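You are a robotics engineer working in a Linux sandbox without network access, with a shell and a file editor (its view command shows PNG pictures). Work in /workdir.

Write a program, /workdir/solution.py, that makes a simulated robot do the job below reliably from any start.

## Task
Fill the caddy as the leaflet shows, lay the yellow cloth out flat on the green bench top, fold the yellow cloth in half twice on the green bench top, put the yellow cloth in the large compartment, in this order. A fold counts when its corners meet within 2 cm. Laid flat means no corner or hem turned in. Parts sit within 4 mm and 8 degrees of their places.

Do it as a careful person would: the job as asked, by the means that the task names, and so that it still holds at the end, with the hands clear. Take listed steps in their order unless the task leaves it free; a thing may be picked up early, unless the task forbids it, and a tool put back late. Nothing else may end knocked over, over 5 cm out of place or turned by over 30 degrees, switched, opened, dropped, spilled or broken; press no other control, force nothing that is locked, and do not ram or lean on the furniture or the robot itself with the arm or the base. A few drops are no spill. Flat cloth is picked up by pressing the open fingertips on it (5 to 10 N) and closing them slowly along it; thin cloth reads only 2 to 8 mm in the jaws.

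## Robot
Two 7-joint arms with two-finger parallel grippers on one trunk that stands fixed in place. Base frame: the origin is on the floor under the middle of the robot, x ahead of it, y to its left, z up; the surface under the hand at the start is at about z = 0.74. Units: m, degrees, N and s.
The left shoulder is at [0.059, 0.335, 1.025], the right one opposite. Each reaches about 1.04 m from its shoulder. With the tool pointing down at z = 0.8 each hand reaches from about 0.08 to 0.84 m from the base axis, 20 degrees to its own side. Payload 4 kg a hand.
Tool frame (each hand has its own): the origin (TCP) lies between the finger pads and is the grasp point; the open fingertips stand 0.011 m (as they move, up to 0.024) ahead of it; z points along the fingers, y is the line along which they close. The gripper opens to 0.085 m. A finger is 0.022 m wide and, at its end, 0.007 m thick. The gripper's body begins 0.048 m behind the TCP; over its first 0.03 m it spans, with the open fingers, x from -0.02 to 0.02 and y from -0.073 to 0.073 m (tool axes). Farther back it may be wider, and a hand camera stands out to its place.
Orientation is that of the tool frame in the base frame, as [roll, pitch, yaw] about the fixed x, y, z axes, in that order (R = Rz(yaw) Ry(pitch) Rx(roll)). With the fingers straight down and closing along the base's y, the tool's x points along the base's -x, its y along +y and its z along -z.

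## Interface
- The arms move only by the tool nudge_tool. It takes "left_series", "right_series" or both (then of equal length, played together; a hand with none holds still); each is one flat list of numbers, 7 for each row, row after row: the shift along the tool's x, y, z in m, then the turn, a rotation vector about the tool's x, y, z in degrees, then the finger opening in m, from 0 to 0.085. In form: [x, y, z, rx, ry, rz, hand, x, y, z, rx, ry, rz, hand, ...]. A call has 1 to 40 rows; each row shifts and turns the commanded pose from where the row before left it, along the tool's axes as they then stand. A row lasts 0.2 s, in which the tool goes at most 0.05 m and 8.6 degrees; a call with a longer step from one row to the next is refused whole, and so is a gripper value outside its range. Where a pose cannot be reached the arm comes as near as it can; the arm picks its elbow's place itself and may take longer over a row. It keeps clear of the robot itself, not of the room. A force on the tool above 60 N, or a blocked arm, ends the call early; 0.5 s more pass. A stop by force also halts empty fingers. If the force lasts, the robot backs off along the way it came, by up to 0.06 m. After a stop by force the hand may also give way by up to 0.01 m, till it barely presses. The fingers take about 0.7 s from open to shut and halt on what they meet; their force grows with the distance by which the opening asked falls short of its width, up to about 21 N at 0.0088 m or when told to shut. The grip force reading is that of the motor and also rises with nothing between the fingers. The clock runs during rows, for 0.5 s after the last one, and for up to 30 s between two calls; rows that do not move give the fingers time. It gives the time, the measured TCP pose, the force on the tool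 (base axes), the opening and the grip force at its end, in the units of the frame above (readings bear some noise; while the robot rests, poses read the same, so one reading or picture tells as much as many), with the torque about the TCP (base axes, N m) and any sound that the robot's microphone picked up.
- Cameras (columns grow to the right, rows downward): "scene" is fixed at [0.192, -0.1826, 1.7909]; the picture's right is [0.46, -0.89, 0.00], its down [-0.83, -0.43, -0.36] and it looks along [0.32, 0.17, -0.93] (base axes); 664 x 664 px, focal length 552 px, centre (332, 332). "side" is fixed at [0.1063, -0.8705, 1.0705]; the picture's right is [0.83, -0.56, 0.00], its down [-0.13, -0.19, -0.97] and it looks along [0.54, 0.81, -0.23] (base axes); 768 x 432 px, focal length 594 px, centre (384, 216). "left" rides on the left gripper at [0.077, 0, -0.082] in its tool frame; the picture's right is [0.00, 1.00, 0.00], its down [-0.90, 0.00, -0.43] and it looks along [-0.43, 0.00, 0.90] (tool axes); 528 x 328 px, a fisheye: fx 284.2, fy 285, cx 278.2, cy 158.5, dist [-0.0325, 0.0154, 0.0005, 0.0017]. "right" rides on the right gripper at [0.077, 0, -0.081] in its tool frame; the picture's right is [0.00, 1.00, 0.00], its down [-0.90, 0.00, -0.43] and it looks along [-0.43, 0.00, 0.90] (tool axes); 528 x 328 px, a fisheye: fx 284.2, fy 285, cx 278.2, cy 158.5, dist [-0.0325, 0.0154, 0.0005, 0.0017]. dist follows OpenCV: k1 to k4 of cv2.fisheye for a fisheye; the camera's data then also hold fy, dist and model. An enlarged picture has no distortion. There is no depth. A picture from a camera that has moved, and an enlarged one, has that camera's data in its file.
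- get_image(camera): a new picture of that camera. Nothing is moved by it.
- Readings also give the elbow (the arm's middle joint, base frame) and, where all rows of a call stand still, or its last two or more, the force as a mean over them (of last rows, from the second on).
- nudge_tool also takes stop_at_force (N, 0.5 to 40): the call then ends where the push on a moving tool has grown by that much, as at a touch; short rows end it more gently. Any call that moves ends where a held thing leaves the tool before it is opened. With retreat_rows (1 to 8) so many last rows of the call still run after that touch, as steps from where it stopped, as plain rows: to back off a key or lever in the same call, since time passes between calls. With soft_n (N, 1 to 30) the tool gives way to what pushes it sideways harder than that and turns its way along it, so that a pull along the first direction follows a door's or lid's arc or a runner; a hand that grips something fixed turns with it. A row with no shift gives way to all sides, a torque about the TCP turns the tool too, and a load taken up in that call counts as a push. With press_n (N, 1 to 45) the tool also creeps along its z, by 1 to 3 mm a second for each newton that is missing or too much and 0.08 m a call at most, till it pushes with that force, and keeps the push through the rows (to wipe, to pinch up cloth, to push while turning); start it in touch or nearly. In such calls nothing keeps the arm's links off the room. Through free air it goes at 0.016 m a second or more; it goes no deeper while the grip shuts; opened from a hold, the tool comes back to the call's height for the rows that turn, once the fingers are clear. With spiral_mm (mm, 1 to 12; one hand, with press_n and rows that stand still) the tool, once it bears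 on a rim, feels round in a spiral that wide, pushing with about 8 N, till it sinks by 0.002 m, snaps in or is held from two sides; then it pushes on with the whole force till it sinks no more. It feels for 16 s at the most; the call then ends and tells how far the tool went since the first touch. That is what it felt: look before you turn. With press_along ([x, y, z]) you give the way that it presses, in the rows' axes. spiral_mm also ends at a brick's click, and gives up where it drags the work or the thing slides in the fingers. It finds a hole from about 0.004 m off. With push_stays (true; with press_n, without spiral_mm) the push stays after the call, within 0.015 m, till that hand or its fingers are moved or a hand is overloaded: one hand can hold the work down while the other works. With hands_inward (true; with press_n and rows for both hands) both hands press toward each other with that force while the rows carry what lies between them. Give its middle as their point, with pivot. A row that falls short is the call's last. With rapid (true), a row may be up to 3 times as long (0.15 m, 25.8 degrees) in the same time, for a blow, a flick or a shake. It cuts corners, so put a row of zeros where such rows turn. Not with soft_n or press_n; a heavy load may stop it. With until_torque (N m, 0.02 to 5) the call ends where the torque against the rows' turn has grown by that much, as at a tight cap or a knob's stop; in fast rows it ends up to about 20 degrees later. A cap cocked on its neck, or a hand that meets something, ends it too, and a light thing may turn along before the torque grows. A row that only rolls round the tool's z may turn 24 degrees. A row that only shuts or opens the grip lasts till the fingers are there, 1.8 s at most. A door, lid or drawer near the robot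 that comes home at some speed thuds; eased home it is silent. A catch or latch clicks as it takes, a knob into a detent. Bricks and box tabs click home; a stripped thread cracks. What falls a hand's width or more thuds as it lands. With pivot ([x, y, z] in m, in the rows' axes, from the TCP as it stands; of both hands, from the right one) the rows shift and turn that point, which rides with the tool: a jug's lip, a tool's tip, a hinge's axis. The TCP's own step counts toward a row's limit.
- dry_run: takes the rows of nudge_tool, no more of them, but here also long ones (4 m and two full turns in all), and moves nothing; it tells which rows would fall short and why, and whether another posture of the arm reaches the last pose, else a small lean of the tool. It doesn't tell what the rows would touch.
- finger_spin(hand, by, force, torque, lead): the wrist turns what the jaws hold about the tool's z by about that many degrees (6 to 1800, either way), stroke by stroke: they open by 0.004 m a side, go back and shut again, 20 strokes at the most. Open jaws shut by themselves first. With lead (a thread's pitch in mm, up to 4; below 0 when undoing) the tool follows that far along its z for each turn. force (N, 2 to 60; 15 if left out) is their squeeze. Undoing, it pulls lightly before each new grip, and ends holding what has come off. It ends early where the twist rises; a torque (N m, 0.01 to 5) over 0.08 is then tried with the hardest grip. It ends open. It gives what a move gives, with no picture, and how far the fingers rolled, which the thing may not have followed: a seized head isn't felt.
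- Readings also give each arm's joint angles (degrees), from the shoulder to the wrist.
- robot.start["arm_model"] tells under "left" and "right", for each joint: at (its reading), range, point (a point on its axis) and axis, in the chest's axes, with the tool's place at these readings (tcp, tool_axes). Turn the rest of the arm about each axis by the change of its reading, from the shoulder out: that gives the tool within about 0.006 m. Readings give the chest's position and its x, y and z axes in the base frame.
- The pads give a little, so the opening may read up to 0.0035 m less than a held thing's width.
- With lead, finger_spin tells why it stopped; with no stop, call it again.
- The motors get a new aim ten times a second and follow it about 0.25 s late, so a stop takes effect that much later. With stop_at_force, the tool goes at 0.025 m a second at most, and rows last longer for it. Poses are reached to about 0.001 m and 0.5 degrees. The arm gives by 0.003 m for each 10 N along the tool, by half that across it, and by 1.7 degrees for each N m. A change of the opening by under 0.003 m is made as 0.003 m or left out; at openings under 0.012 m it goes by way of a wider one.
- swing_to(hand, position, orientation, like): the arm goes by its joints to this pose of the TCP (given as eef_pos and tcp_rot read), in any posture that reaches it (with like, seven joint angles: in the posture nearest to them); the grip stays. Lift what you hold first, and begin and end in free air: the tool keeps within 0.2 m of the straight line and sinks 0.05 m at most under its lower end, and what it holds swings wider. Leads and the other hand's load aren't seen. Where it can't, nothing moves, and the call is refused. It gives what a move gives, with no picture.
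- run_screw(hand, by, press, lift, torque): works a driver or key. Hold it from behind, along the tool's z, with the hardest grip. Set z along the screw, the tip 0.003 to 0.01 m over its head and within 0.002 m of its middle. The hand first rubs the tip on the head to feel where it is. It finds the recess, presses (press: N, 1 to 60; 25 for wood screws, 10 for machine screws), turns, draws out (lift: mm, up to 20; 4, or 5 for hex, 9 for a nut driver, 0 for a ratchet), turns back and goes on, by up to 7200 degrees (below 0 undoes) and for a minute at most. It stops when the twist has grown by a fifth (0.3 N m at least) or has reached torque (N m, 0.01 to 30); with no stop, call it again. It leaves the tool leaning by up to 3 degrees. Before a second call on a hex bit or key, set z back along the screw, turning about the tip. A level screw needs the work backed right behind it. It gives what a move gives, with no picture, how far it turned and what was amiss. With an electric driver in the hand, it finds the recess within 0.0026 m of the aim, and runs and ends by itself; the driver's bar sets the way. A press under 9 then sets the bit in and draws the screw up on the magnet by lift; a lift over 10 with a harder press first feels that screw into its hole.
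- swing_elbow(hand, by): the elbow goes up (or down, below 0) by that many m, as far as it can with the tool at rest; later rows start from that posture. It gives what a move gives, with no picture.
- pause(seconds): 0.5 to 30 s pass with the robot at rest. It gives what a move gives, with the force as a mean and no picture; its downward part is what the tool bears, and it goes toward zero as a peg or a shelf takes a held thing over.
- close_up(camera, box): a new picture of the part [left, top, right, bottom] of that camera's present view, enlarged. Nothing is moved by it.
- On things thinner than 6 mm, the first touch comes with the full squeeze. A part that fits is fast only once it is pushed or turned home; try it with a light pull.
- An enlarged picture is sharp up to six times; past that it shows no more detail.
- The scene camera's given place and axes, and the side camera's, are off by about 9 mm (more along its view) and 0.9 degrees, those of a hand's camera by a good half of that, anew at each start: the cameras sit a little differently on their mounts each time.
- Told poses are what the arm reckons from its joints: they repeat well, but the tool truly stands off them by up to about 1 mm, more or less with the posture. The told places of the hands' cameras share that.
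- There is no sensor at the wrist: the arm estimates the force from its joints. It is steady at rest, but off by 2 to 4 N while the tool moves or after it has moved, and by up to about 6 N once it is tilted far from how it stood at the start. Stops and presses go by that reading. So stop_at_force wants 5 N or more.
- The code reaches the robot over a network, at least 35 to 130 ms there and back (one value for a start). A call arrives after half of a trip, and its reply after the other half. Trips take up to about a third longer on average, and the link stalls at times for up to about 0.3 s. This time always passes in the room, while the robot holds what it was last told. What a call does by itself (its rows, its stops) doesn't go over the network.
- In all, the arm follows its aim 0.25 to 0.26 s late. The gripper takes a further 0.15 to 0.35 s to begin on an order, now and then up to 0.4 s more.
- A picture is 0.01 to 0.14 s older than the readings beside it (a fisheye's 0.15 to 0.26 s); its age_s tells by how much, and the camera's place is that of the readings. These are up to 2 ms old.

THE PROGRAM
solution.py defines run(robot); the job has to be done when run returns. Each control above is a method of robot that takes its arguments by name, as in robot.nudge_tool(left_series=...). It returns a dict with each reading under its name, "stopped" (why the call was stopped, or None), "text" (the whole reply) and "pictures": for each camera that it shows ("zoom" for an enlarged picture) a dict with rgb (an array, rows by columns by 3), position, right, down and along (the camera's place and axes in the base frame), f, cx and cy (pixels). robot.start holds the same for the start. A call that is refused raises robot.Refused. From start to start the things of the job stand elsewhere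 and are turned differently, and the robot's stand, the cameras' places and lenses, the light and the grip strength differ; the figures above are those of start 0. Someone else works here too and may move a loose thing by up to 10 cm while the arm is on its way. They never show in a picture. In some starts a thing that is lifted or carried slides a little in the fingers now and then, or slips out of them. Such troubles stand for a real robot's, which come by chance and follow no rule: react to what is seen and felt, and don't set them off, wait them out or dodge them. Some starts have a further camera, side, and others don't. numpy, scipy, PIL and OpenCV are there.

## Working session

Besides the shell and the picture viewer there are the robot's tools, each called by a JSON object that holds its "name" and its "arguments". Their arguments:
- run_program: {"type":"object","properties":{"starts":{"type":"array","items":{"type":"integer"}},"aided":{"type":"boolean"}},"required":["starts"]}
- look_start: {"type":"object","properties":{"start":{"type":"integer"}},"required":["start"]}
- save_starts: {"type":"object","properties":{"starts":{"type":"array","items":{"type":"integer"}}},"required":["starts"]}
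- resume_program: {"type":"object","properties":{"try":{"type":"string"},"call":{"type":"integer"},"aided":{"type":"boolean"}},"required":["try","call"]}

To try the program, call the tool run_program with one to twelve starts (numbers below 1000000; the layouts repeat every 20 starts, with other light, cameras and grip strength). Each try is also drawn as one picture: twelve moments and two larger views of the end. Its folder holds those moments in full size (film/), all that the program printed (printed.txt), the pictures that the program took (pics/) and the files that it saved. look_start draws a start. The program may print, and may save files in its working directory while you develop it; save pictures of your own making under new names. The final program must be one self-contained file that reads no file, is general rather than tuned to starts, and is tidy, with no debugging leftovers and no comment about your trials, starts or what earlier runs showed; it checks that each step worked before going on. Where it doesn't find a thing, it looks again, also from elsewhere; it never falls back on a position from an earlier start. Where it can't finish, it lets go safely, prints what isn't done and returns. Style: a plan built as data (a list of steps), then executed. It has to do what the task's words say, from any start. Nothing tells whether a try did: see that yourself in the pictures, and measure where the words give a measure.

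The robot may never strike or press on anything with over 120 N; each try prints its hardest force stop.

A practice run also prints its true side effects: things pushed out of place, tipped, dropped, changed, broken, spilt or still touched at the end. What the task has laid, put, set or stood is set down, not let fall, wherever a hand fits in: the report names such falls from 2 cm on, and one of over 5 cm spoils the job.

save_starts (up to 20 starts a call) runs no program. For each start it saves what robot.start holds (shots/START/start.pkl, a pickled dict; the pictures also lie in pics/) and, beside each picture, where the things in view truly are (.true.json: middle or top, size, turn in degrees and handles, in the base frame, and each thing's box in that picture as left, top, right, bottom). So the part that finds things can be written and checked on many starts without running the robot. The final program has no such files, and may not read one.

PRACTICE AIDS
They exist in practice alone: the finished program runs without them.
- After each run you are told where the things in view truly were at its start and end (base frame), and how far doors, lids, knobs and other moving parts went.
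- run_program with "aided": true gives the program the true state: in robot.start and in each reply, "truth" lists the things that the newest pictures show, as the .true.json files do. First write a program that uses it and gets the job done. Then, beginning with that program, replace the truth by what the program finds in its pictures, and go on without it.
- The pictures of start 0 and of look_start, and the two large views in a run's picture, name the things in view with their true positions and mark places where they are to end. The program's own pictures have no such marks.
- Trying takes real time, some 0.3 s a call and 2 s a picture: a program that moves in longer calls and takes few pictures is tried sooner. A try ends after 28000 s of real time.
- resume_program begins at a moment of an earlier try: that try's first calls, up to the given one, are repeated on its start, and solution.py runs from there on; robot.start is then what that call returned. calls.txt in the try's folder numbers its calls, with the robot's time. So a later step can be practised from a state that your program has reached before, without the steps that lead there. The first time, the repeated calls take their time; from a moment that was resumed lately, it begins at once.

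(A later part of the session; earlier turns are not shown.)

```bash
cd /workdir; cat dev/src/80_cloth.py
```

```text
# ---------------------------------------------------------------- spreading, folding and stowing the cloth

TRAIL = Lay(hang=0.36, width=0.2, drag=0.04, roll=20, low=0.01, sway=0.03, face=-1)
SPREAD = Lay(hang=0.275, width=CLOTH_SIDE, drag=0.025, roll=12, low=0.008, sway=0.05, face=-1)
FIRST_FOLD = Lay(hang=0.125, width=CLOTH_SIDE, drag=0.045, roll=38, low=0.013)
SECOND_FOLD = Lay(hang=0.13, width=CLOTH_SIDE / 2, drag=0.04, roll=38, low=0.016)
STOW = Lay(hang=0.135, width=CLOTH_SIDE / 2, drag=0.075, roll=13, low=0.013, floor=CADDY_FLOOR - BENCH, clear=0.07)
CORNER_GAP = CLOTH_SIDE - np.sqrt(2) * NIP_DEPTH


class Spoilt(Exception):
    """The cloth has to be laid out anew."""


class Folder:
    """Spreads the cloth, folds it and puts it into the caddy."""

    GOES = 14

    def __init__(self, place):
        self.place, self.rig, self.bench = place, place.rig, place.bench
        self.planner = Planner(place)
        self.dice = np.random.default_rng(0)
        self.home = self.find_home()
        chart = self.bench.cloth.chart
        self.where = Spot(np.median(chart.points[self.bench.cloth.gap(chart.points) < 0], axis=0), 90.0)
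        self.sheet, self.trail = None, toward(0)

    def find_home(self):
        """The middle of the roomiest place on the bench that is handy for both arms."""
        grid = block(np.arange(0.35, 0.7, 0.01), np.arange(-0.2, 0.4, 0.01), [0.0])[:, :2]
        room = np.minimum(self.planner.room(grid), self.bench.inset(grid))
        return grid[np.argmin(length(grid - (0.5, 0.05)) + 3 * np.maximum(0.22 - room, 0))]

    # ---- looking

    def see(self):
        """The cloth as it lies now."""
        arm = self.rig.left if self.where.xy[1] > -0.05 else self.rig.right
        heading = min((self.where.yaw + 90, self.where.yaw - 90), key=lambda h: abs(wrap(h - arm.aim.heading)))
        views, target = [], self.where.xy
        for _ in range(4):
            views.append(self.place.look_at(arm, at_height(target, BENCH), 0.46, heading, None))
            sheet = self.outline(views, 0.45, 0.002)
            if sheet is None:
                raise Mishap("it is not where it was")
            pixels = views[-1].project(at_height(sheet.line, BENCH))
            box = np.clip([pixels.min(0) - 16, pixels.max(0) + 16], 0, views[-1].rgb.shape[1::-1])
            views[-1:] = [self.place.eyes[arm].look(box.ravel()), views[-1]]
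            self.where = sheet.spot
            if not len(sheet.unseen):
                break
            target = (sheet.spot.xy + sheet.unseen.mean(0)) / 2
        self.sheet = self.outline(views, 0.26, 0.001)
        note(self,self.sheet)
        return self.sheet

    def outline(self, views, reach, cell):
        chart = Chart(views, BENCH + 0.003, self.where.xy, reach, cell)
        lines = chart.outlines(is_yellow(chart))
        return Sheet(chart, lines[0]) if lines and area(lines[0]) > 0.004 else None

    def has_moved(self, sheet, arms):
        """Whether the hands' cameras show the cloth anywhere else than where it was seen."""
        chart = Chart([self.place.eyes[arm].look(None) for arm in arms], BENCH + 0.003, self.where.xy, 0.3, 0.002)
        gaps = sheet.patch.gap(chart.points)
        astray = (is_green(chart) & (gaps < -0.006)) | (is_yellow(chart) & (gaps > 0.012))
        log('  astray',int(astray.sum()*4))
        return astray.sum() * chart.cell ** 2 > 0.0004

    # ---- handling

    def come_over(self, holds, opening):
        """Brings the hands over their Nips."""
        for arm in set(self.place.arms) - {hold.arm for hold in holds}:
            self.place.park(arm)
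        sheet, self.sheet = self.sheet, None
        for hold in sorted(holds, key=lambda hold: length(hold.arm.aim.pos[:2] - self.where.xy)):
            pose = hold.on_bench(0.06, opening)
            self.place.reach(hold.arm, pose, opening=opening, speed=0.24, still=2)
            if length(hold.arm.pose.pos - pose.pos) > 0.01:
                raise Mishap(f"the {hold.arm.side} hand did not get there")
        if self.has_moved(sheet, [hold.arm for hold in holds]):
            raise Mishap("it is not where it was")

    def stroke(self, holds, openings, newtons, roll=0.0):
        """Presses the fingertips on the cloth and runs them through these openings."""
        self.rig.move({hold.arm: [hold.on_bench(0.006, openings[0], roll)] for hold in holds}, speed=0.15)
        asked = [openings[0]] * 3 + list(openings) + [openings[-1]] * 2
        reached = [openings[0]] * 5 + list(openings)
        self.rig.play({hold.arm: [(hold.on_bench(0.006, now, roll), next_) for now, next_ in zip(reached, asked)]
                       for hold in holds}, press_n=newtons)

    @staticmethod
    def holding(move):
        return all(hold.nip.wad[0] < hold.arm.width < hold.nip.wad[1] for hold in move.holds)

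    def run(self, *keys, **options):
        """Runs the hands through key poses; cloth that leaves the fingers does not keep them from the last one."""
        stopped = self.rig.move({arm: [poses[arm] for poses in keys] for arm in keys[0]}, short=True, **options)
        if stopped and "left the tool" in stopped:
            stopped = self.rig.move({arm: [pose] for arm, pose in keys[-1].items()}, short=True, **options)
        miss=max(length(arm.pose.pos-pose.pos) for arm,pose in keys[-1].items())
        if (stopped or miss>0.01) and "stop_at_force" not in options: log('STOPPED',stopped,round(miss,3))
        return stopped

    def take(self, move):
        """Pinches the cloth up and lifts it a little."""
        span = move.holds[0].nip.span
        self.come_over(move.holds, span)
        self.stroke(move.holds, np.linspace(span, 0.0, int(span / 0.0065) + 2), 8)
        w=[h.arm.width for h in move.holds]
        self.rig.play({hold.arm: [(hold.arm.aim.shifted(0.001 * min(row, 6) * UP), 0.0) for row in range(1, 9)]
                       for hold in move.holds})
        v=[h.arm.width for h in move.holds]
        if self.holding(move):
            self.run(move.rising()[0], speed=0.1)
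        log('  lifted',w,v,[h.arm.width for h in move.holds])
        if not self.holding(move):
            self.run({hold.arm: hold.on_bench(0.012) for hold in move.holds}, speed=0.1)
            self.rig.grip({hold.arm: 0.03 for hold in move.holds}, 3)
            self.run({hold.arm: hold.on_bench(0.08) for hold in move.holds})
            raise Mishap("the fingers did not get hold of it")

    def tauten(self, move, gap):
        """Draws the hands apart till the cloth is taut, to this gap at most; returns the Move with the gap reached."""
        stopped = self.run(replace(move, gap=gap).poses(move.lay.head), speed=0.03, stop_at_force=6)
        tips = [hold.arm.pose.pos + fingertip(0.0) * hold.arm.pose.axes[:, 2] for hold in move.holds]
        log('  taut',bool(stopped),round(move.gap,3),round(length(tips[0]-tips[1]),3))
        return replace(move, gap=min(length(tips[0] - tips[1]) - 0.004 * bool(stopped), gap))

    def lay(self, move):
        """Lays the hanging cloth along its lane and lets go of it."""
        lay = move.lay
        self.run(*map(move.poses, lay.course), speed=0.1, still=1)
        log('  laid',[h.arm.width for h in move.holds],*[h.arm.force.round() for h in move.holds])
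        held, (back, aside, low, sag, roll) = self.holding(move), lay.course[-1]
        rise = abs(toward(roll)[1]) * 0.55
        keys = [move.poses((back, aside, low + rise * now, sag, roll), now) for now in (0, 0, 0.008, 0.016, 0.024)]
        self.rig.play({arm: [(poses[arm], opening) for poses, opening in zip(keys, (0.008, 0.016, 0.024, 0.024, 0.024))]
                       for arm in keys[0]})
        self.run(*(move.poses(stage, 0.024) for stage in lay.parting), speed=0.1)
        self.where = Spot(move.lane.place([lay.hang / 2 - 0.01, 0.0]), move.lane.yaw + 90 * (lay.width > lay.hang))
        self.trail = toward(move.lane.yaw)
        if not held:
            raise Mishap("it slipped out of the fingers")

    def perform(self, move, gap=0.0):
        log('move',[(h.arm.side,h.facing,h.pitch,h.nip.point.round(3).tolist()) for h in move.holds],round(move.gap,3),move.lane.xy,round(move.lane.yaw),'face',move.lay.face)
        MOVES.append((len(SHOTS),[(h.nip.point,h.nip.inward) for h in move.holds],move.lane.xy,move.lane.yaw))
        self.take(move)
        self.run(*move.rising()[1:], speed=0.15, still=2)
        if gap > move.gap + 0.002:
            move = self.tauten(move, gap)
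        self.lay(move)

    # ---- spreading

    def pairs(self, sheet):
        """Pairs of Nips worth lifting the cloth by: (worth, left Nip, right Nip, gap to draw them out to)."""
        corners = [corner for corner in sheet.corners if corner.trust > 0.15]
        for one, other in itertools.permutations(corners, 2):
            chord = one.tip - other.tip
            body = unit(-across(chord))
            if (sheet.line.mean(0) - one.tip) @ body > 0 and 0.19 < length(chord) < CLOTH_SIDE + 0.012:
                square = min(one.inward @ unit(body - unit(chord)), other.inward @ unit(body + unit(chord)))
                joined = square > 0.94 and length(chord) > 0.255
                worth = np.sqrt(one.trust * other.trust) * (1.0 + length(chord) if joined else 0.6)
                yield worth, Nip.at_corner(one, -45), Nip.at_corner(other, 45), CORNER_GAP + 0.003
        for corner, way in itertools.product(corners, (1, -1)):
            run = min(sheet.straight(corner, way) - 0.02, 0.25)
            if run > 0.16:
                nips = (Nip.at_corner(corner, -45 * way), Nip.at_hem(*sheet.hem_point(corner, way, run)))
                yield (0.8 * corner.trust * run / CLOTH_SIDE, *nips[::way], 0.0)

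    def hang_out(self, sheet):
        """Lifts the cloth by two promising places and lays it out again; tells whether there are any."""
        options = [(worth * weight * self.dice.uniform(0.85, 1.0), face, *rest) for worth, *rest in self.pairs(sheet)
                   for face, weight in ((-1, 1.0), (1, 0.5 if sheet.cover > 0.8 else 0.8)) if worth > 0.2]
        for worth, face, left, right, gap in sorted(options, key=lambda option: -option[0])[:10]:
            span = min(length(left.point - right.point), CORNER_GAP)
            move = self.planner.move((left, right), span, replace(SPREAD, face=face), self.home)
            if move is not None:
                log('pair',round(worth,2),'hem'*(gap==0))
                self.perform(move, gap)
                return True
            log('  no move for',round(worth,2),face)
        return False

    def toss(self, sheet):
        """Lifts the cloth by one of its sharpest corners and trails it over the bench."""
        corners = sorted(sheet.corners, key=lambda corner: corner.angle - 20 * corner.trust + self.dice.uniform(0, 25))
        for corner, face in itertools.product(corners, (-1, 1)):
            move = self.planner.move((Nip.at_corner(corner),), 0.0, replace(TRAIL, face=face), self.home)
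            if move is not None:
                log('toss',round(corner.angle),round(corner.trust,2))
                return self.perform(move)
        raise Trouble("no hand can take the cloth up")

    def wipe(self, lacks):
        """Strokes the cloth out toward one or two Lacks, which flattens ridges and what is turned up there."""
        nips = [Nip(lack.point + min(0.058 + lack.depth, 0.082) * lack.inward, lack.inward, span=0.084) for lack in lacks]
        for choice in [nips] + [[nip] for nip in nips]:
            for crew in self.planner.crews(choice)[:1]:
                holds = [hold for hold, _ in crew]
                log('wipe',[(h.arm.side,h.pitch,h.nip.point.round(3).tolist()) for h in holds])
                MOVES.append((len(SHOTS),[(h.nip.point,h.nip.inward) for h in holds],holds[0].nip.point,0))
                self.come_over(holds, 0.0)
                self.stroke(holds, np.linspace(0.0, 0.084, 11), 7, roll=-2.0)
                self.run({hold.arm: hold.on_bench(0.06, 0.084) for hold in holds})
                return True
        return False

    def spread(self):
        covers, shortfall = [], np.inf
        for go in range(self.GOES):
            try:
                sheet = self.see()
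                lacks = [lack for lack in sheet.lacks((CLOTH_SIDE, CLOTH_SIDE)) if lack.depth > 0.006 + 0.0002 * go]
                if not lacks:
                    return
                before, shortfall = shortfall, sum(lack.depth - 0.004 for lack in lacks)
                if sheet.cover > 0.86 and lacks[0].depth < 0.04 and shortfall < 0.8 * before and self.wipe(lacks[:2]):
                    continue
                covers, shortfall = covers + [sheet.cover], np.inf
                stuck = len(covers) > 2 and max(covers[-2:]) < min(covers[-3] + 0.05, 0.75)
                if stuck or sheet.cover < 0.33 or not self.hang_out(sheet):
                    covers = []
                    self.toss(sheet)
            except Mishap as mishap:
                print(f"cloth: {mishap}")
                log('MISHAP',mishap)
        raise Trouble("the cloth does not come to lie flat")

    # ---- folding

    def expect(self, layers):
        """Looks at the cloth, which should lie neatly in so many layers."""
        sheet = self.sheet if self.sheet is not None else self.see()
        size = CLOTH_SIDE * np.array({1: (1, 1), 2: (1, 0.5), 4: (0.5, 0.5)}[layers])
        lack = sheet.lacks(size)[0].depth
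        log('expect',layers,((sheet.size-size)*1000).round(),round(lack*1000))
        if np.max(np.abs(sheet.size - size)) > 0.02 or lack > 0.016:
            raise Spoilt("it does not lie as it should")
        return sheet

    def fold(self, layers):
        """Pinches the cloth of so many layers up along its middle and lays it down doubled."""
        spot, options = self.expect(layers).spot, []
        lay, hands, turns = (FIRST_FOLD, 2, (0, 90, 180, 270)) if layers == 1 else (SECOND_FOLD, 1, (0, 180))
        for trail in (toward(spot.yaw + turn) for turn in turns):
            gap = (hands - 1) * (CLOTH_SIDE - 0.037)
            nips = [Nip(spot.xy + side * gap / 2 * across(trail), trail, span=0.07, still=0.0) for side in (1, -1)]
            options += filter(None, [self.planner.move(nips[:hands], gap * 1.023, lay, self.home)])
        if not options:
            raise Trouble("the hands cannot reach the cloth's middle")
        move = min(options, key=lambda move: sum(abs(hold.pitch) for hold in move.holds)
                   + abs(wrap(move.lane.yaw - bearing(move.holds[0].nip.inward))) / 10)
        log('fold',layers,'along last trail',round(move.holds[0].nip.inward@self.trail,1))
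        self.perform(move)
        self.expect(2 * layers)

    # ---- stowing

    def stow(self):
        """Pinches the folded cloth up by its spine and draws it over a wall into the large compartment."""
        sheet, caddy = self.expect(4), self.bench.caddy
        inward = max((toward(sheet.spot.yaw + turn) for turn in (0, 90, 180, 270)), key=lambda way: way @ self.trail)
        spine = sheet.spot.xy + inward * np.quantile((sheet.line - sheet.spot.xy) @ inward, 0.08)
        nip = Nip(spine + self.dice.uniform(0.026, 0.034) * inward, inward, span=0.046, wad=(0.0026, 0.008))
        middle = caddy.place(COMPARTMENT[0])
        lanes = [Spot(middle - 0.068 * toward(caddy.yaw + turn), caddy.yaw + turn) for turn in (0, 180, 90)]
        lanes = [(cost, lane) for cost, lane in zip((0, 0, 0.5), lanes) if self.bench.leaflet.gap(lane.place(STOW.head[:2])) > 0.035]
        move = self.planner.move((nip,), 0.0, STOW, lanes=lanes)
        if move is None:
            raise Trouble("no hand can bring the cloth to the caddy")
        self.perform(move)
        self.expect(4)
```

```bash
cd /workdir; cat dev/src/10_motion.py dev/src/20_camera.py
```

```text
"""Fill a shoe care caddy, then spread, fold and stow its cloth, with two arms."""
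import itertools
from dataclasses import dataclass, field, replace
from functools import cached_property
from typing import Callable

import cv2
import numpy as np
from scipy import ndimage
from scipy.optimize import least_squares, minimize
from scipy.spatial import cKDTree
from scipy.spatial.transform import Rotation

SIDES = ("left", "right")
UP = np.array([0.0, 0.0, 1.0])
BENCH = 0.74
WIDE_OPEN = 0.085


class Trouble(Exception):
    """A step cannot go on as planned."""


# ---------------------------------------------------------------- geometry

def unit(vector):
    vector = np.asarray(vector, float)
    return vector / (np.linalg.norm(vector, axis=-1, keepdims=True) + 1e-12)


def length(vector):
    return np.linalg.norm(vector, axis=-1)


def wrap(angle, period=360.0):
    return (angle + period / 2) % period - period / 2


def bearing(vector):
    return float(np.degrees(np.arctan2(vector[1], vector[0])))


def toward(angle):
    return np.array([np.cos(np.radians(angle)), np.sin(np.radians(angle))])


def across(vector):
    """The vector turned a quarter turn to the left."""
    vector = np.asarray(vector)
    return np.stack([-vector[..., 1], vector[..., 0]], -1)


def cross2(a, b):
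    return a[..., 0] * b[..., 1] - a[..., 1] * b[..., 0]


def at_height(points, z):
    points = np.asarray(points, float)[..., :2]
    return np.concatenate([points, np.broadcast_to(z, points.shape[:-1])[..., None]], -1)


def spin(angle):
    c, s = toward(angle)
    return np.array([[c, -s, 0.0], [s, c, 0.0], [0.0, 0.0, 1.0]])


def turn_matrix(rotvec):
    return cv2.Rodrigues(np.asarray(rotvec, float))[0]


def turn_vector(matrix):
    return Rotation.from_matrix(matrix).as_rotvec()


def block(xs, ys, zs):
    """The corners of a box."""
    return np.array(list(itertools.product(xs, ys, zs)))


@dataclass(frozen=True)
class Spot:
    """A place and a turn on the level."""
    xy: np.ndarray
    yaw: float = 0.0

    def place(self, points):
        points = np.asarray(points, float)
        size = points.shape[-1]
        return points @ spin(self.yaw)[:size, :size].T + at_height(self.xy, 0.0)[:size]

    def local(self, points):
        return (np.asarray(points)[..., :2] - self.xy) @ spin(self.yaw)[:2, :2]

    def gap(self, points, size):
        """How far points lie outside a rectangle of this size that stands here."""
        over = np.abs(self.local(points)) - np.asarray(size[:2]) / 2
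        return length(np.maximum(over, 0.0)) + np.minimum(over.max(-1), 0.0)


FINGERS_DOWN = np.diag([-1.0, 1.0, -1.0])


@dataclass(frozen=True)
class Pose:
    """A tool pose: the hand's camera looks along `heading`; `lean` tips the tool about the base's x and y."""
    pos: np.ndarray
    heading: float = 0.0
    lean: np.ndarray = field(default_factory=lambda: np.zeros(2))

    @property
    def axes(self):
        return turn_matrix(np.radians([*self.lean, 0.0])) @ spin(self.heading) @ FINGERS_DOWN

    @staticmethod
    def from_axes(pos, axes):
        pivot = np.cross(-UP, axes[:, 2])
        lean = unit(pivot) * np.arctan2(length(pivot), -axes[2, 2])
        upright = turn_matrix(-lean) @ axes
        return Pose(np.array(pos, float), bearing(-upright[:, 0]), np.degrees(lean[:2]))

    def shifted(self, shift):
        return replace(self, pos=self.pos + shift)

    def at(self, z):
        return replace(self, pos=at_height(self.pos, z))

    def blend(self, other, share):
        return Pose(self.pos + share * (other.pos - self.pos),
                    self.heading + share * (other.heading - self.heading),
                    self.lean + share * (other.lean - self.lean))


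def lean_toward(direction, angle):
    """The lean that swings the fingertips toward a level direction."""
    return -across(unit(np.asarray(direction)[:2])) * angle


def fingertip(opening):
    """How far the fingertips stand ahead of the TCP."""
    return np.sqrt(0.0605 ** 2 - (opening / 2 - 0.0052) ** 2) - 0.0367


# Balls (x, y, z, radius in the tool frame) that stand for the fingers, the gripper, its camera and the wrist.
HAND_BALLS = np.array([(0, 0.025, 0, 0.025), (0, -0.025, 0, 0.025), (0, 0.04, -0.05, 0.035), (0, -0.04, -0.05, 0.035),
                       (0, 0, -0.11, 0.05), (0.077, 0, -0.095, 0.035), (0, 0, -0.22, 0.09)])


def with_tips_at(point, heading, lean=np.zeros(2), opening=0.0):
    """The pose that has the point midway between the fingertips."""
    pose = Pose(np.asarray(point, float), heading, lean)
    return pose.shifted(-fingertip(opening) * pose.axes[:, 2])


# ---------------------------------------------------------------- arms

class Arm:
    """One arm's kinematics, its commanded pose and its latest readings."""

    ELBOW_CHOICES = (-30, -10, -50, 10, -70, 30)

    def __init__(self, side, start):
        self.side = side
        self.sign = 1.0 if side == "left" else -1.0
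        model = start["arm_model"][side]
        chest, origin = np.array(start["chest axes"]).T, np.array(start["chest position"])
        self.reference = np.radians(model["at"])
        self.limits = np.radians(model["range"])
        self.points = np.array(model["point"]) @ chest.T + origin
        self.pivots = unit(np.array(model["axis"]) @ chest.T)
        self.tcp = chest @ model["tcp"] + origin
        self.tool = Rotation.from_matrix(chest @ np.array(model["tool_axes"]).T).as_matrix()
        tip, self.straight_axes, joints, _ = self.forward(np.zeros(7))
        self.shoulder = at_height(joints[0], joints[1][2])
        self.links = np.diff([joints[1][2], joints[3][2], joints[5][2], tip[2]])
        self.room = lambda pose: 1.0
        self.take_readings(start)
        self.aim = self.pose
        self.opening = min(self.width, WIDE_OPEN)

    def take_readings(self, reply):
        axes = Rotation.from_euler("xyz", reply[f"{self.side}_tcp_rot"], degrees=True).as_matrix()
        self.pose = Pose.from_axes(reply[f"{self.side}_eef_pos"], axes)
        self.joints = np.radians(reply[f"{self.side}_joint angles"])
        self.width = reply[f"{self.side}_grip_width"]
        self.force = np.array(reply.get(f"{self.side}_mean force", reply[f"{self.side}_contact_force"]))

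    def forward(self, joints):
        turn, shift, points, pivots = np.eye(3), np.zeros(3), [], []
        for angle, point, pivot in zip(joints - self.reference, self.points, self.pivots):
            points.append(turn @ point + shift)
            pivots.append(turn @ pivot)
            step = turn_matrix(pivot * angle)
            shift = shift + turn @ (point - step @ point)
            turn = turn @ step
        return turn @ self.tcp + shift, turn @ self.tool, np.array(points), np.array(pivots)

    def settle(self, joints, pose):
        """The nearest joint angles that give the pose, or None."""
        goal = pose.axes
        for _ in range(12):
            tip, axes, points, pivots = self.forward(joints)
            error = np.concatenate([pose.pos - tip, 0.3 * cv2.Rodrigues(goal @ axes.T)[0].ravel()])
            if length(error) < 3e-4:
                return joints
            jacobian = np.vstack([np.cross(pivots, tip - points).T, 0.3 * pivots.T])
            step = jacobian.T @ np.linalg.solve(jacobian @ jacobian.T + 1e-5 * np.eye(6), error)
            joints = joints + step * min(1.0, 0.4 / np.abs(step).max())
        return None

    def margin(self, joints):
        """Degrees left to the nearest joint limit."""
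        return float(np.degrees(np.minimum(joints - self.limits[:, 0], self.limits[:, 1] - joints).min()))

    def posture_with(self, pose, elbow):
        """Joint angles for a pose with the third joint at about `elbow` degrees, or None."""
        upper, fore, hand = self.links
        reach = pose.pos - hand * pose.axes[:, 2] - self.shoulder
        bend = (reach @ reach - upper ** 2 - fore ** 2) / (2 * upper * fore)
        if abs(bend) > 0.995:
            return None
        q3, q4 = np.radians(elbow), np.arccos(bend)
        out, aside, along = fore * np.sin(q4) * np.cos(q3), fore * np.sin(q4) * np.sin(q3), upper + fore * bend
        if abs(reach[2]) > np.hypot(out, along):
            return None
        q2 = np.arccos(reach[2] / np.hypot(out, along)) - np.arctan2(out, along)
        ahead = out * np.cos(q2) + along * np.sin(q2)
        q1 = np.arctan2(aside, ahead) - self.sign * np.arctan2(reach[1], reach[0])
        joints = np.array([q1, q2, q3, q4, 0.0, 0.0, 0.0])
        wrist = self.straight_axes @ self.forward(joints)[1].T @ pose.axes @ self.straight_axes.T
        joints[4:] = (self.sign * np.arctan2(wrist[1, 2], wrist[0, 2]), np.arccos(np.clip(wrist[2, 2], -1, 1)),
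                      self.sign * np.arctan2(wrist[2, 1], -wrist[2, 0]))
        return self.settle(joints, pose)

    def posture(self, pose, margin=8.0):
        """Comfortable joint angles for a pose that is clear of the room, or None."""
        if self.room(pose) < 0.004:
            return None
        for elbow in self.ELBOW_CHOICES:
            joints = self.posture_with(pose, elbow)
            if joints is not None and self.margin(joints) >= margin:
                return joints
        return None

    def follow(self, joints, poses, margin=3.0):
        """The joint angles after running through the poses, or None where a joint runs out."""
        for pose in poses:
            joints = self.settle(joints, pose)
            if joints is None or self.margin(joints) < margin:
                return None
        return joints

    def wind(self, joints, start, goal, short=False):
        """The goal with its heading unwrapped for a straight move from start, and the joints there."""
        least = wrap(goal.heading - start.heading)
        for change in (least,) if short else (least, least - np.copysign(360.0, least)):
            end = replace(goal, heading=start.heading + change)
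            count = 1 + int(max(length(end.pos - start.pos) / 0.08, abs(change) / 30,
                                length(end.lean - start.lean) / 20))
            poses = [start.blend(end, (k + 1) / count) for k in range(count)]
            reached = self.follow(joints, poses, min(3.0, self.margin(joints)))
            if reached is not None and min(map(self.room, poses)) > min(0.0, self.room(start) - 0.002):
                return end, reached
        return None, None

    def can_run(self, route):
        """Whether the arm can go along these straight legs from where it is."""
        pose, joints = self.aim, self.joints
        for goal in route:
            pose, joints = self.wind(joints, pose, goal)
            if pose is None:
                return False
        return True

    def spare_reach(self, wrists):
        """How far places of the wrist lie within its reach."""
        distance = length(wrists - self.shoulder)
        return np.minimum(self.links[:2].sum() - distance, distance - 0.29)

    def around(self, azimuth, radius, z):
        return at_height(self.shoulder[:2] + radius * toward(azimuth), z)

    def raised(self, pose, height):
        """The pose at this height or more, drawn toward the middle of the arm's range as far as its reach needs."""
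        pose = pose.at(max(pose.pos[2], height))
        middle = Pose(self.around(bearing(pose.pos - self.shoulder), 0.5, pose.pos[2]), pose.heading)
        options = (pose.blend(middle, share) for share in (0.0, 0.1, 0.2, 0.4, 0.7))
        return next((option for option in options if self.posture(option) is not None), middle)

    def routes(self, goal, height):
        """Ways to a goal that cross over at this height or more, the plainest first."""
        start = self.aim
        up, over = self.raised(start, height), self.raised(goal, height)
        yield [up, over, goal]
        azimuth = np.mean([bearing(pose.pos - self.shoulder) for pose in (start, goal)])
        middle = self.around(azimuth, 0.5, max(height, min(up.pos[2], over.pos[2])))
        for heading in (start.heading, goal.heading, self.sign * 140):
            yield [up, Pose(middle, heading), over, goal]
        for share in (0.5, 0.0):
            yield [replace(up, lean=up.lean * share), Pose(middle, self.sign * 140), over, goal]


def eased(count):
    """Shares of a move after each of its rows, starting and ending gently."""
    ramp = np.arange(1, count + 1)
    speed = np.minimum(np.minimum(ramp, ramp[::-1]) / 2.5, 1.0)
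    return np.cumsum(speed) / speed.sum()


def rows_needed(start, goal, speed):
    steps = max(length(goal.pos - start.pos) / (0.2 * speed),
                (abs(goal.heading - start.heading) + length(goal.lean - start.lean)) / 8.0)
    return next(n for n in itertools.count(max(1, int(steps))) if np.diff(eased(n), prepend=0).max() * steps <= 1)


class Rig:
    """The robot's controls, in base-frame poses."""

    def __init__(self, robot):
        self.robot = robot
        self.arms = {side: Arm(side, robot.start) for side in SIDES}
        self.left, self.right = self.arms["left"], self.arms["right"]

    def other(self, arm):
        return self.right if arm is self.left else self.left

    def call(self, control, **arguments):
        reply = getattr(self.robot, control)(**arguments)
        for arm in self.arms.values():
            arm.take_readings(reply)
        return reply

    def rest(self, seconds=0.5):
        self.call("pause", seconds=seconds)

    def play(self, tracks, **options):
        """Runs {arm: [(pose, opening), ...]} row by row; returns why it stopped, or None."""
        total = len(next(iter(tracks.values())))
        size = int(np.ceil(total / np.ceil(total / 40)))
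        for first in range(0, total, size):
            series = {}
            for arm, track in tracks.items():
                rows = []
                for pose, opening in track[first:first + size]:
                    axes = arm.aim.axes
                    rows += [*(axes.T @ (pose.pos - arm.aim.pos)), *np.degrees(turn_vector(axes.T @ pose.axes)),
                             min(max(opening, 0.0), WIDE_OPEN)]
                    arm.aim, arm.opening = pose, opening
                series[f"{arm.side}_series"] = [round(float(value), 6) for value in rows]
            stopped = self.call("nudge_tool", **series, **options)["stopped"]
            for arm in tracks:
                off = np.degrees(length(turn_vector(arm.aim.axes.T @ arm.pose.axes)))
                if stopped or "press_n" in options or length(arm.aim.pos - arm.pose.pos) > 0.008 or off > 3:
                    arm.aim = arm.pose
            if stopped:
                return stopped
        return None

    def move(self, routes, speed=0.2, openings=None, still=0, short=False, **options):
        """Moves {arm: [poses]} along straight legs, the arms in step; returns why it stopped, or None.

        Unless `short`, a hand turns the long way round where its wrist needs that.
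        """
        openings = {arm: (openings or {}).get(arm, arm.opening) for arm in routes}
        tracks = {arm: [] for arm in routes}
        last = {arm: (arm.aim, arm.joints) for arm in routes}
        for goals in zip(*routes.values()):
            legs = {}
            for arm, goal in zip(routes, goals):
                start, joints = last[arm]
                last[arm] = arm.wind(joints, start, goal, short)
                if last[arm][0] is None:
                    log('  unreachable?',arm.side,goal.pos,round(goal.heading),goal.lean.round())
                    last[arm] = replace(goal, heading=start.heading + wrap(goal.heading - start.heading)), joints
                legs[arm] = (start, last[arm][0])
            count = max(rows_needed(start, goal, speed) for start, goal in legs.values())
            for arm, (start, goal) in legs.items():
                tracks[arm] += [(start.blend(goal, share), openings[arm]) for share in eased(count)]
        for track in tracks.values():
            track += track[-1:] * still
        return self.play(tracks, **options)

    def go(self, arm, *poses, opening=None, **options):
        return self.move({arm: poses}, openings=None if opening is None else {arm: opening}, **options)

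    def grip(self, openings, rows=1):
        """Changes the openings {arm: opening} in so many rows, with the tools at rest."""
        self.play({arm: [(arm.aim, value) for value in np.linspace(arm.opening, opening, rows + 1)[1:]]
                   for arm, opening in openings.items()})

    def feel(self, arm, goal, expected):
        """Moves toward a goal till the tool touches; a touch above the height expected is felt for once more."""
        for _ in range(2):
            touched = self.go(arm, goal, speed=0.03, stop_at_force=7)
            if not touched or arm.pose.pos[2] < expected + 0.002:
                break
        return bool(touched)

    def bear_down(self, arm, poses, newtons):
        """Runs through poses, one a row, while pressing straight down."""
        down = [float(value) for value in -arm.aim.axes[2]]
        self.play({arm: [(pose, arm.opening) for pose in poses]}, press_n=newtons, press_along=down)

    def swing(self, arm, pose, joints):
        """Goes by the joints to a pose, in the posture given."""
        angles = Rotation.from_matrix(pose.axes).as_euler("xyz", degrees=True)
        reply = self.call("swing_to", hand=arm.side, position=[float(v) for v in pose.pos],
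                          orientation=[float(v) for v in angles], like=[float(v) for v in np.degrees(joints)])
        arm.aim = arm.pose if reply["stopped"] or length(arm.pose.pos - pose.pos) > 0.008 else pose
        return reply["stopped"]

    def travel(self, arm, goal, height, **options):
        """Rises to a height, crosses over and comes down to the goal."""
        route = next(filter(arm.can_run, arm.routes(goal, height)), None)
        if route is None:
            raise Trouble(f"the {arm.side} arm finds no way to {np.round(goal.pos, 3)}")
        return self.go(arm, *route, **options)

    def trim(self, arm, goal):
        """Takes out what the measured pose is off from the goal."""
        for _ in range(3):
            shift, turn = goal.pos - arm.pose.pos, goal.axes @ arm.pose.axes.T
            if length(shift) < 4e-4 and length(turn_vector(turn)) < np.radians(0.15):
                break
            aim = Pose.from_axes(arm.aim.pos + 0.8 * shift, turn_matrix(0.8 * turn_vector(turn)) @ arm.aim.axes)
            self.play({arm: [(aim, arm.opening)] * 2})
# ---------------------------------------------------------------- cameras

class View:
    """A picture with its camera; `mount` corrects the told pose (shift and turn, in the camera's axes)."""

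    def __init__(self, picture, mount=np.zeros(6)):
        self.picture = picture
        self.rgb = picture["rgb"]
        told = np.array([picture["right"], picture["down"], picture["along"]]).T
        left, _, right = np.linalg.svd(told)
        self.told_axes, self.told_origin = left @ right, np.array(picture["position"], float)
        self.focal = np.array([picture["f"], picture.get("fy", picture["f"])])
        self.centre = np.array([picture["cx"], picture["cy"]]) - 0.5
        self.fisheye = picture.get("dist") if picture.get("model") == "fisheye" else None
        self.remount(mount)

    def remount(self, mount):
        self.origin = self.told_origin + self.told_axes @ mount[:3]
        self.axes = self.told_axes @ turn_matrix(mount[3:])
        return self

    def _stretch(self, angle):
        return 1 + sum(k * angle ** (2 * n + 2) for n, k in enumerate(self.fisheye))

    def project(self, points):
        local = (np.asarray(points) - self.origin) @ self.axes
        flat = local[..., :2] / np.maximum(local[..., 2:], 1e-3)
        if self.fisheye is not None:
            radius = length(flat)[..., None] + 1e-9
            angle = np.arctan(radius)
            flat = flat * angle * self._stretch(angle) / radius
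        return flat * self.focal + self.centre

    def rays(self, pixels):
        flat = (np.asarray(pixels, float) - self.centre) / self.focal
        if self.fisheye is not None:
            radius = length(flat)[..., None] + 1e-9
            angle = radius
            for _ in range(5):
                angle = radius / self._stretch(angle)
            flat = flat * np.tan(angle) / radius
        return at_height(flat, 1.0) @ self.axes.T

    def on_level(self, pixels, z):
        rays = self.rays(pixels)
        return self.origin + rays * (z - self.origin[2]) / np.minimum(rays[..., 2:], -1e-3)

    def contains(self, pixels, border=3):
        size = np.array(self.rgb.shape[1::-1])
        return np.all((pixels >= border) & (pixels <= size - 1 - border), axis=-1)


def sample(image, pixels):
    """Bilinear samples of an image at (column, row) positions."""
    flat = np.asarray(pixels, np.float32).reshape(-1, 2)
    padded = np.resize(flat, (-(-len(flat) // 512), 512, 2))
    values = cv2.remap(image, padded, None, cv2.INTER_LINEAR, borderMode=cv2.BORDER_CONSTANT)
    return values.reshape(-1, *image.shape[2:])[:len(flat)].reshape(np.shape(pixels)[:-1] + image.shape[2:])


def snap_to_edges(view, image, points, tangents, inward, reach):
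    """Finds, near each model point, the step up of `image` toward `inward`.

    Returns the pixels found, the picture's normals there and the steepness of each step.
    """
    pixels = view.project(points)
    along = unit(view.project(points + 1e-3 * tangents) - pixels)
    normals = across(along)
    normals *= np.sign(np.sum(normals * (view.project(points + 1e-3 * inward) - pixels), -1))[:, None]
    offsets = np.arange(-np.ceil(reach) - 2, np.ceil(reach) + 2.1, 0.5)
    grid = pixels[:, None] + offsets[:, None] * normals[:, None]
    profiles = np.mean([sample(image, grid + slide * along[:, None]) for slide in (-2, -1, 0, 1, 2)], axis=0)
    slope = ndimage.gaussian_filter1d(profiles, 1.3, axis=1, order=1, mode="nearest")
    peaks = (slope >= np.roll(slope, 1, 1)) & (slope >= np.roll(slope, -1, 1)) & (np.abs(offsets) <= reach)
    best = np.argmax(np.where(peaks, slope, 0) * np.exp(-0.5 * (offsets / reach) ** 2), axis=1)
    best = np.clip(best, 1, len(offsets) - 2)
    rows = np.arange(len(points))
    before, top, after = (slope[rows, best + k] for k in (-1, 0, 1))
    fine = np.clip(0.25 * (before - after) / np.minimum(before - 2 * top + after, -1e-9), -0.5, 0.5)
    seen = peaks[rows, best] & view.contains(grid[:, 0]) & view.contains(grid[:, -1])
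    return pixels + (offsets[best] + fine)[:, None] * normals, normals, np.where(seen, 2 * top, 0.0)
```

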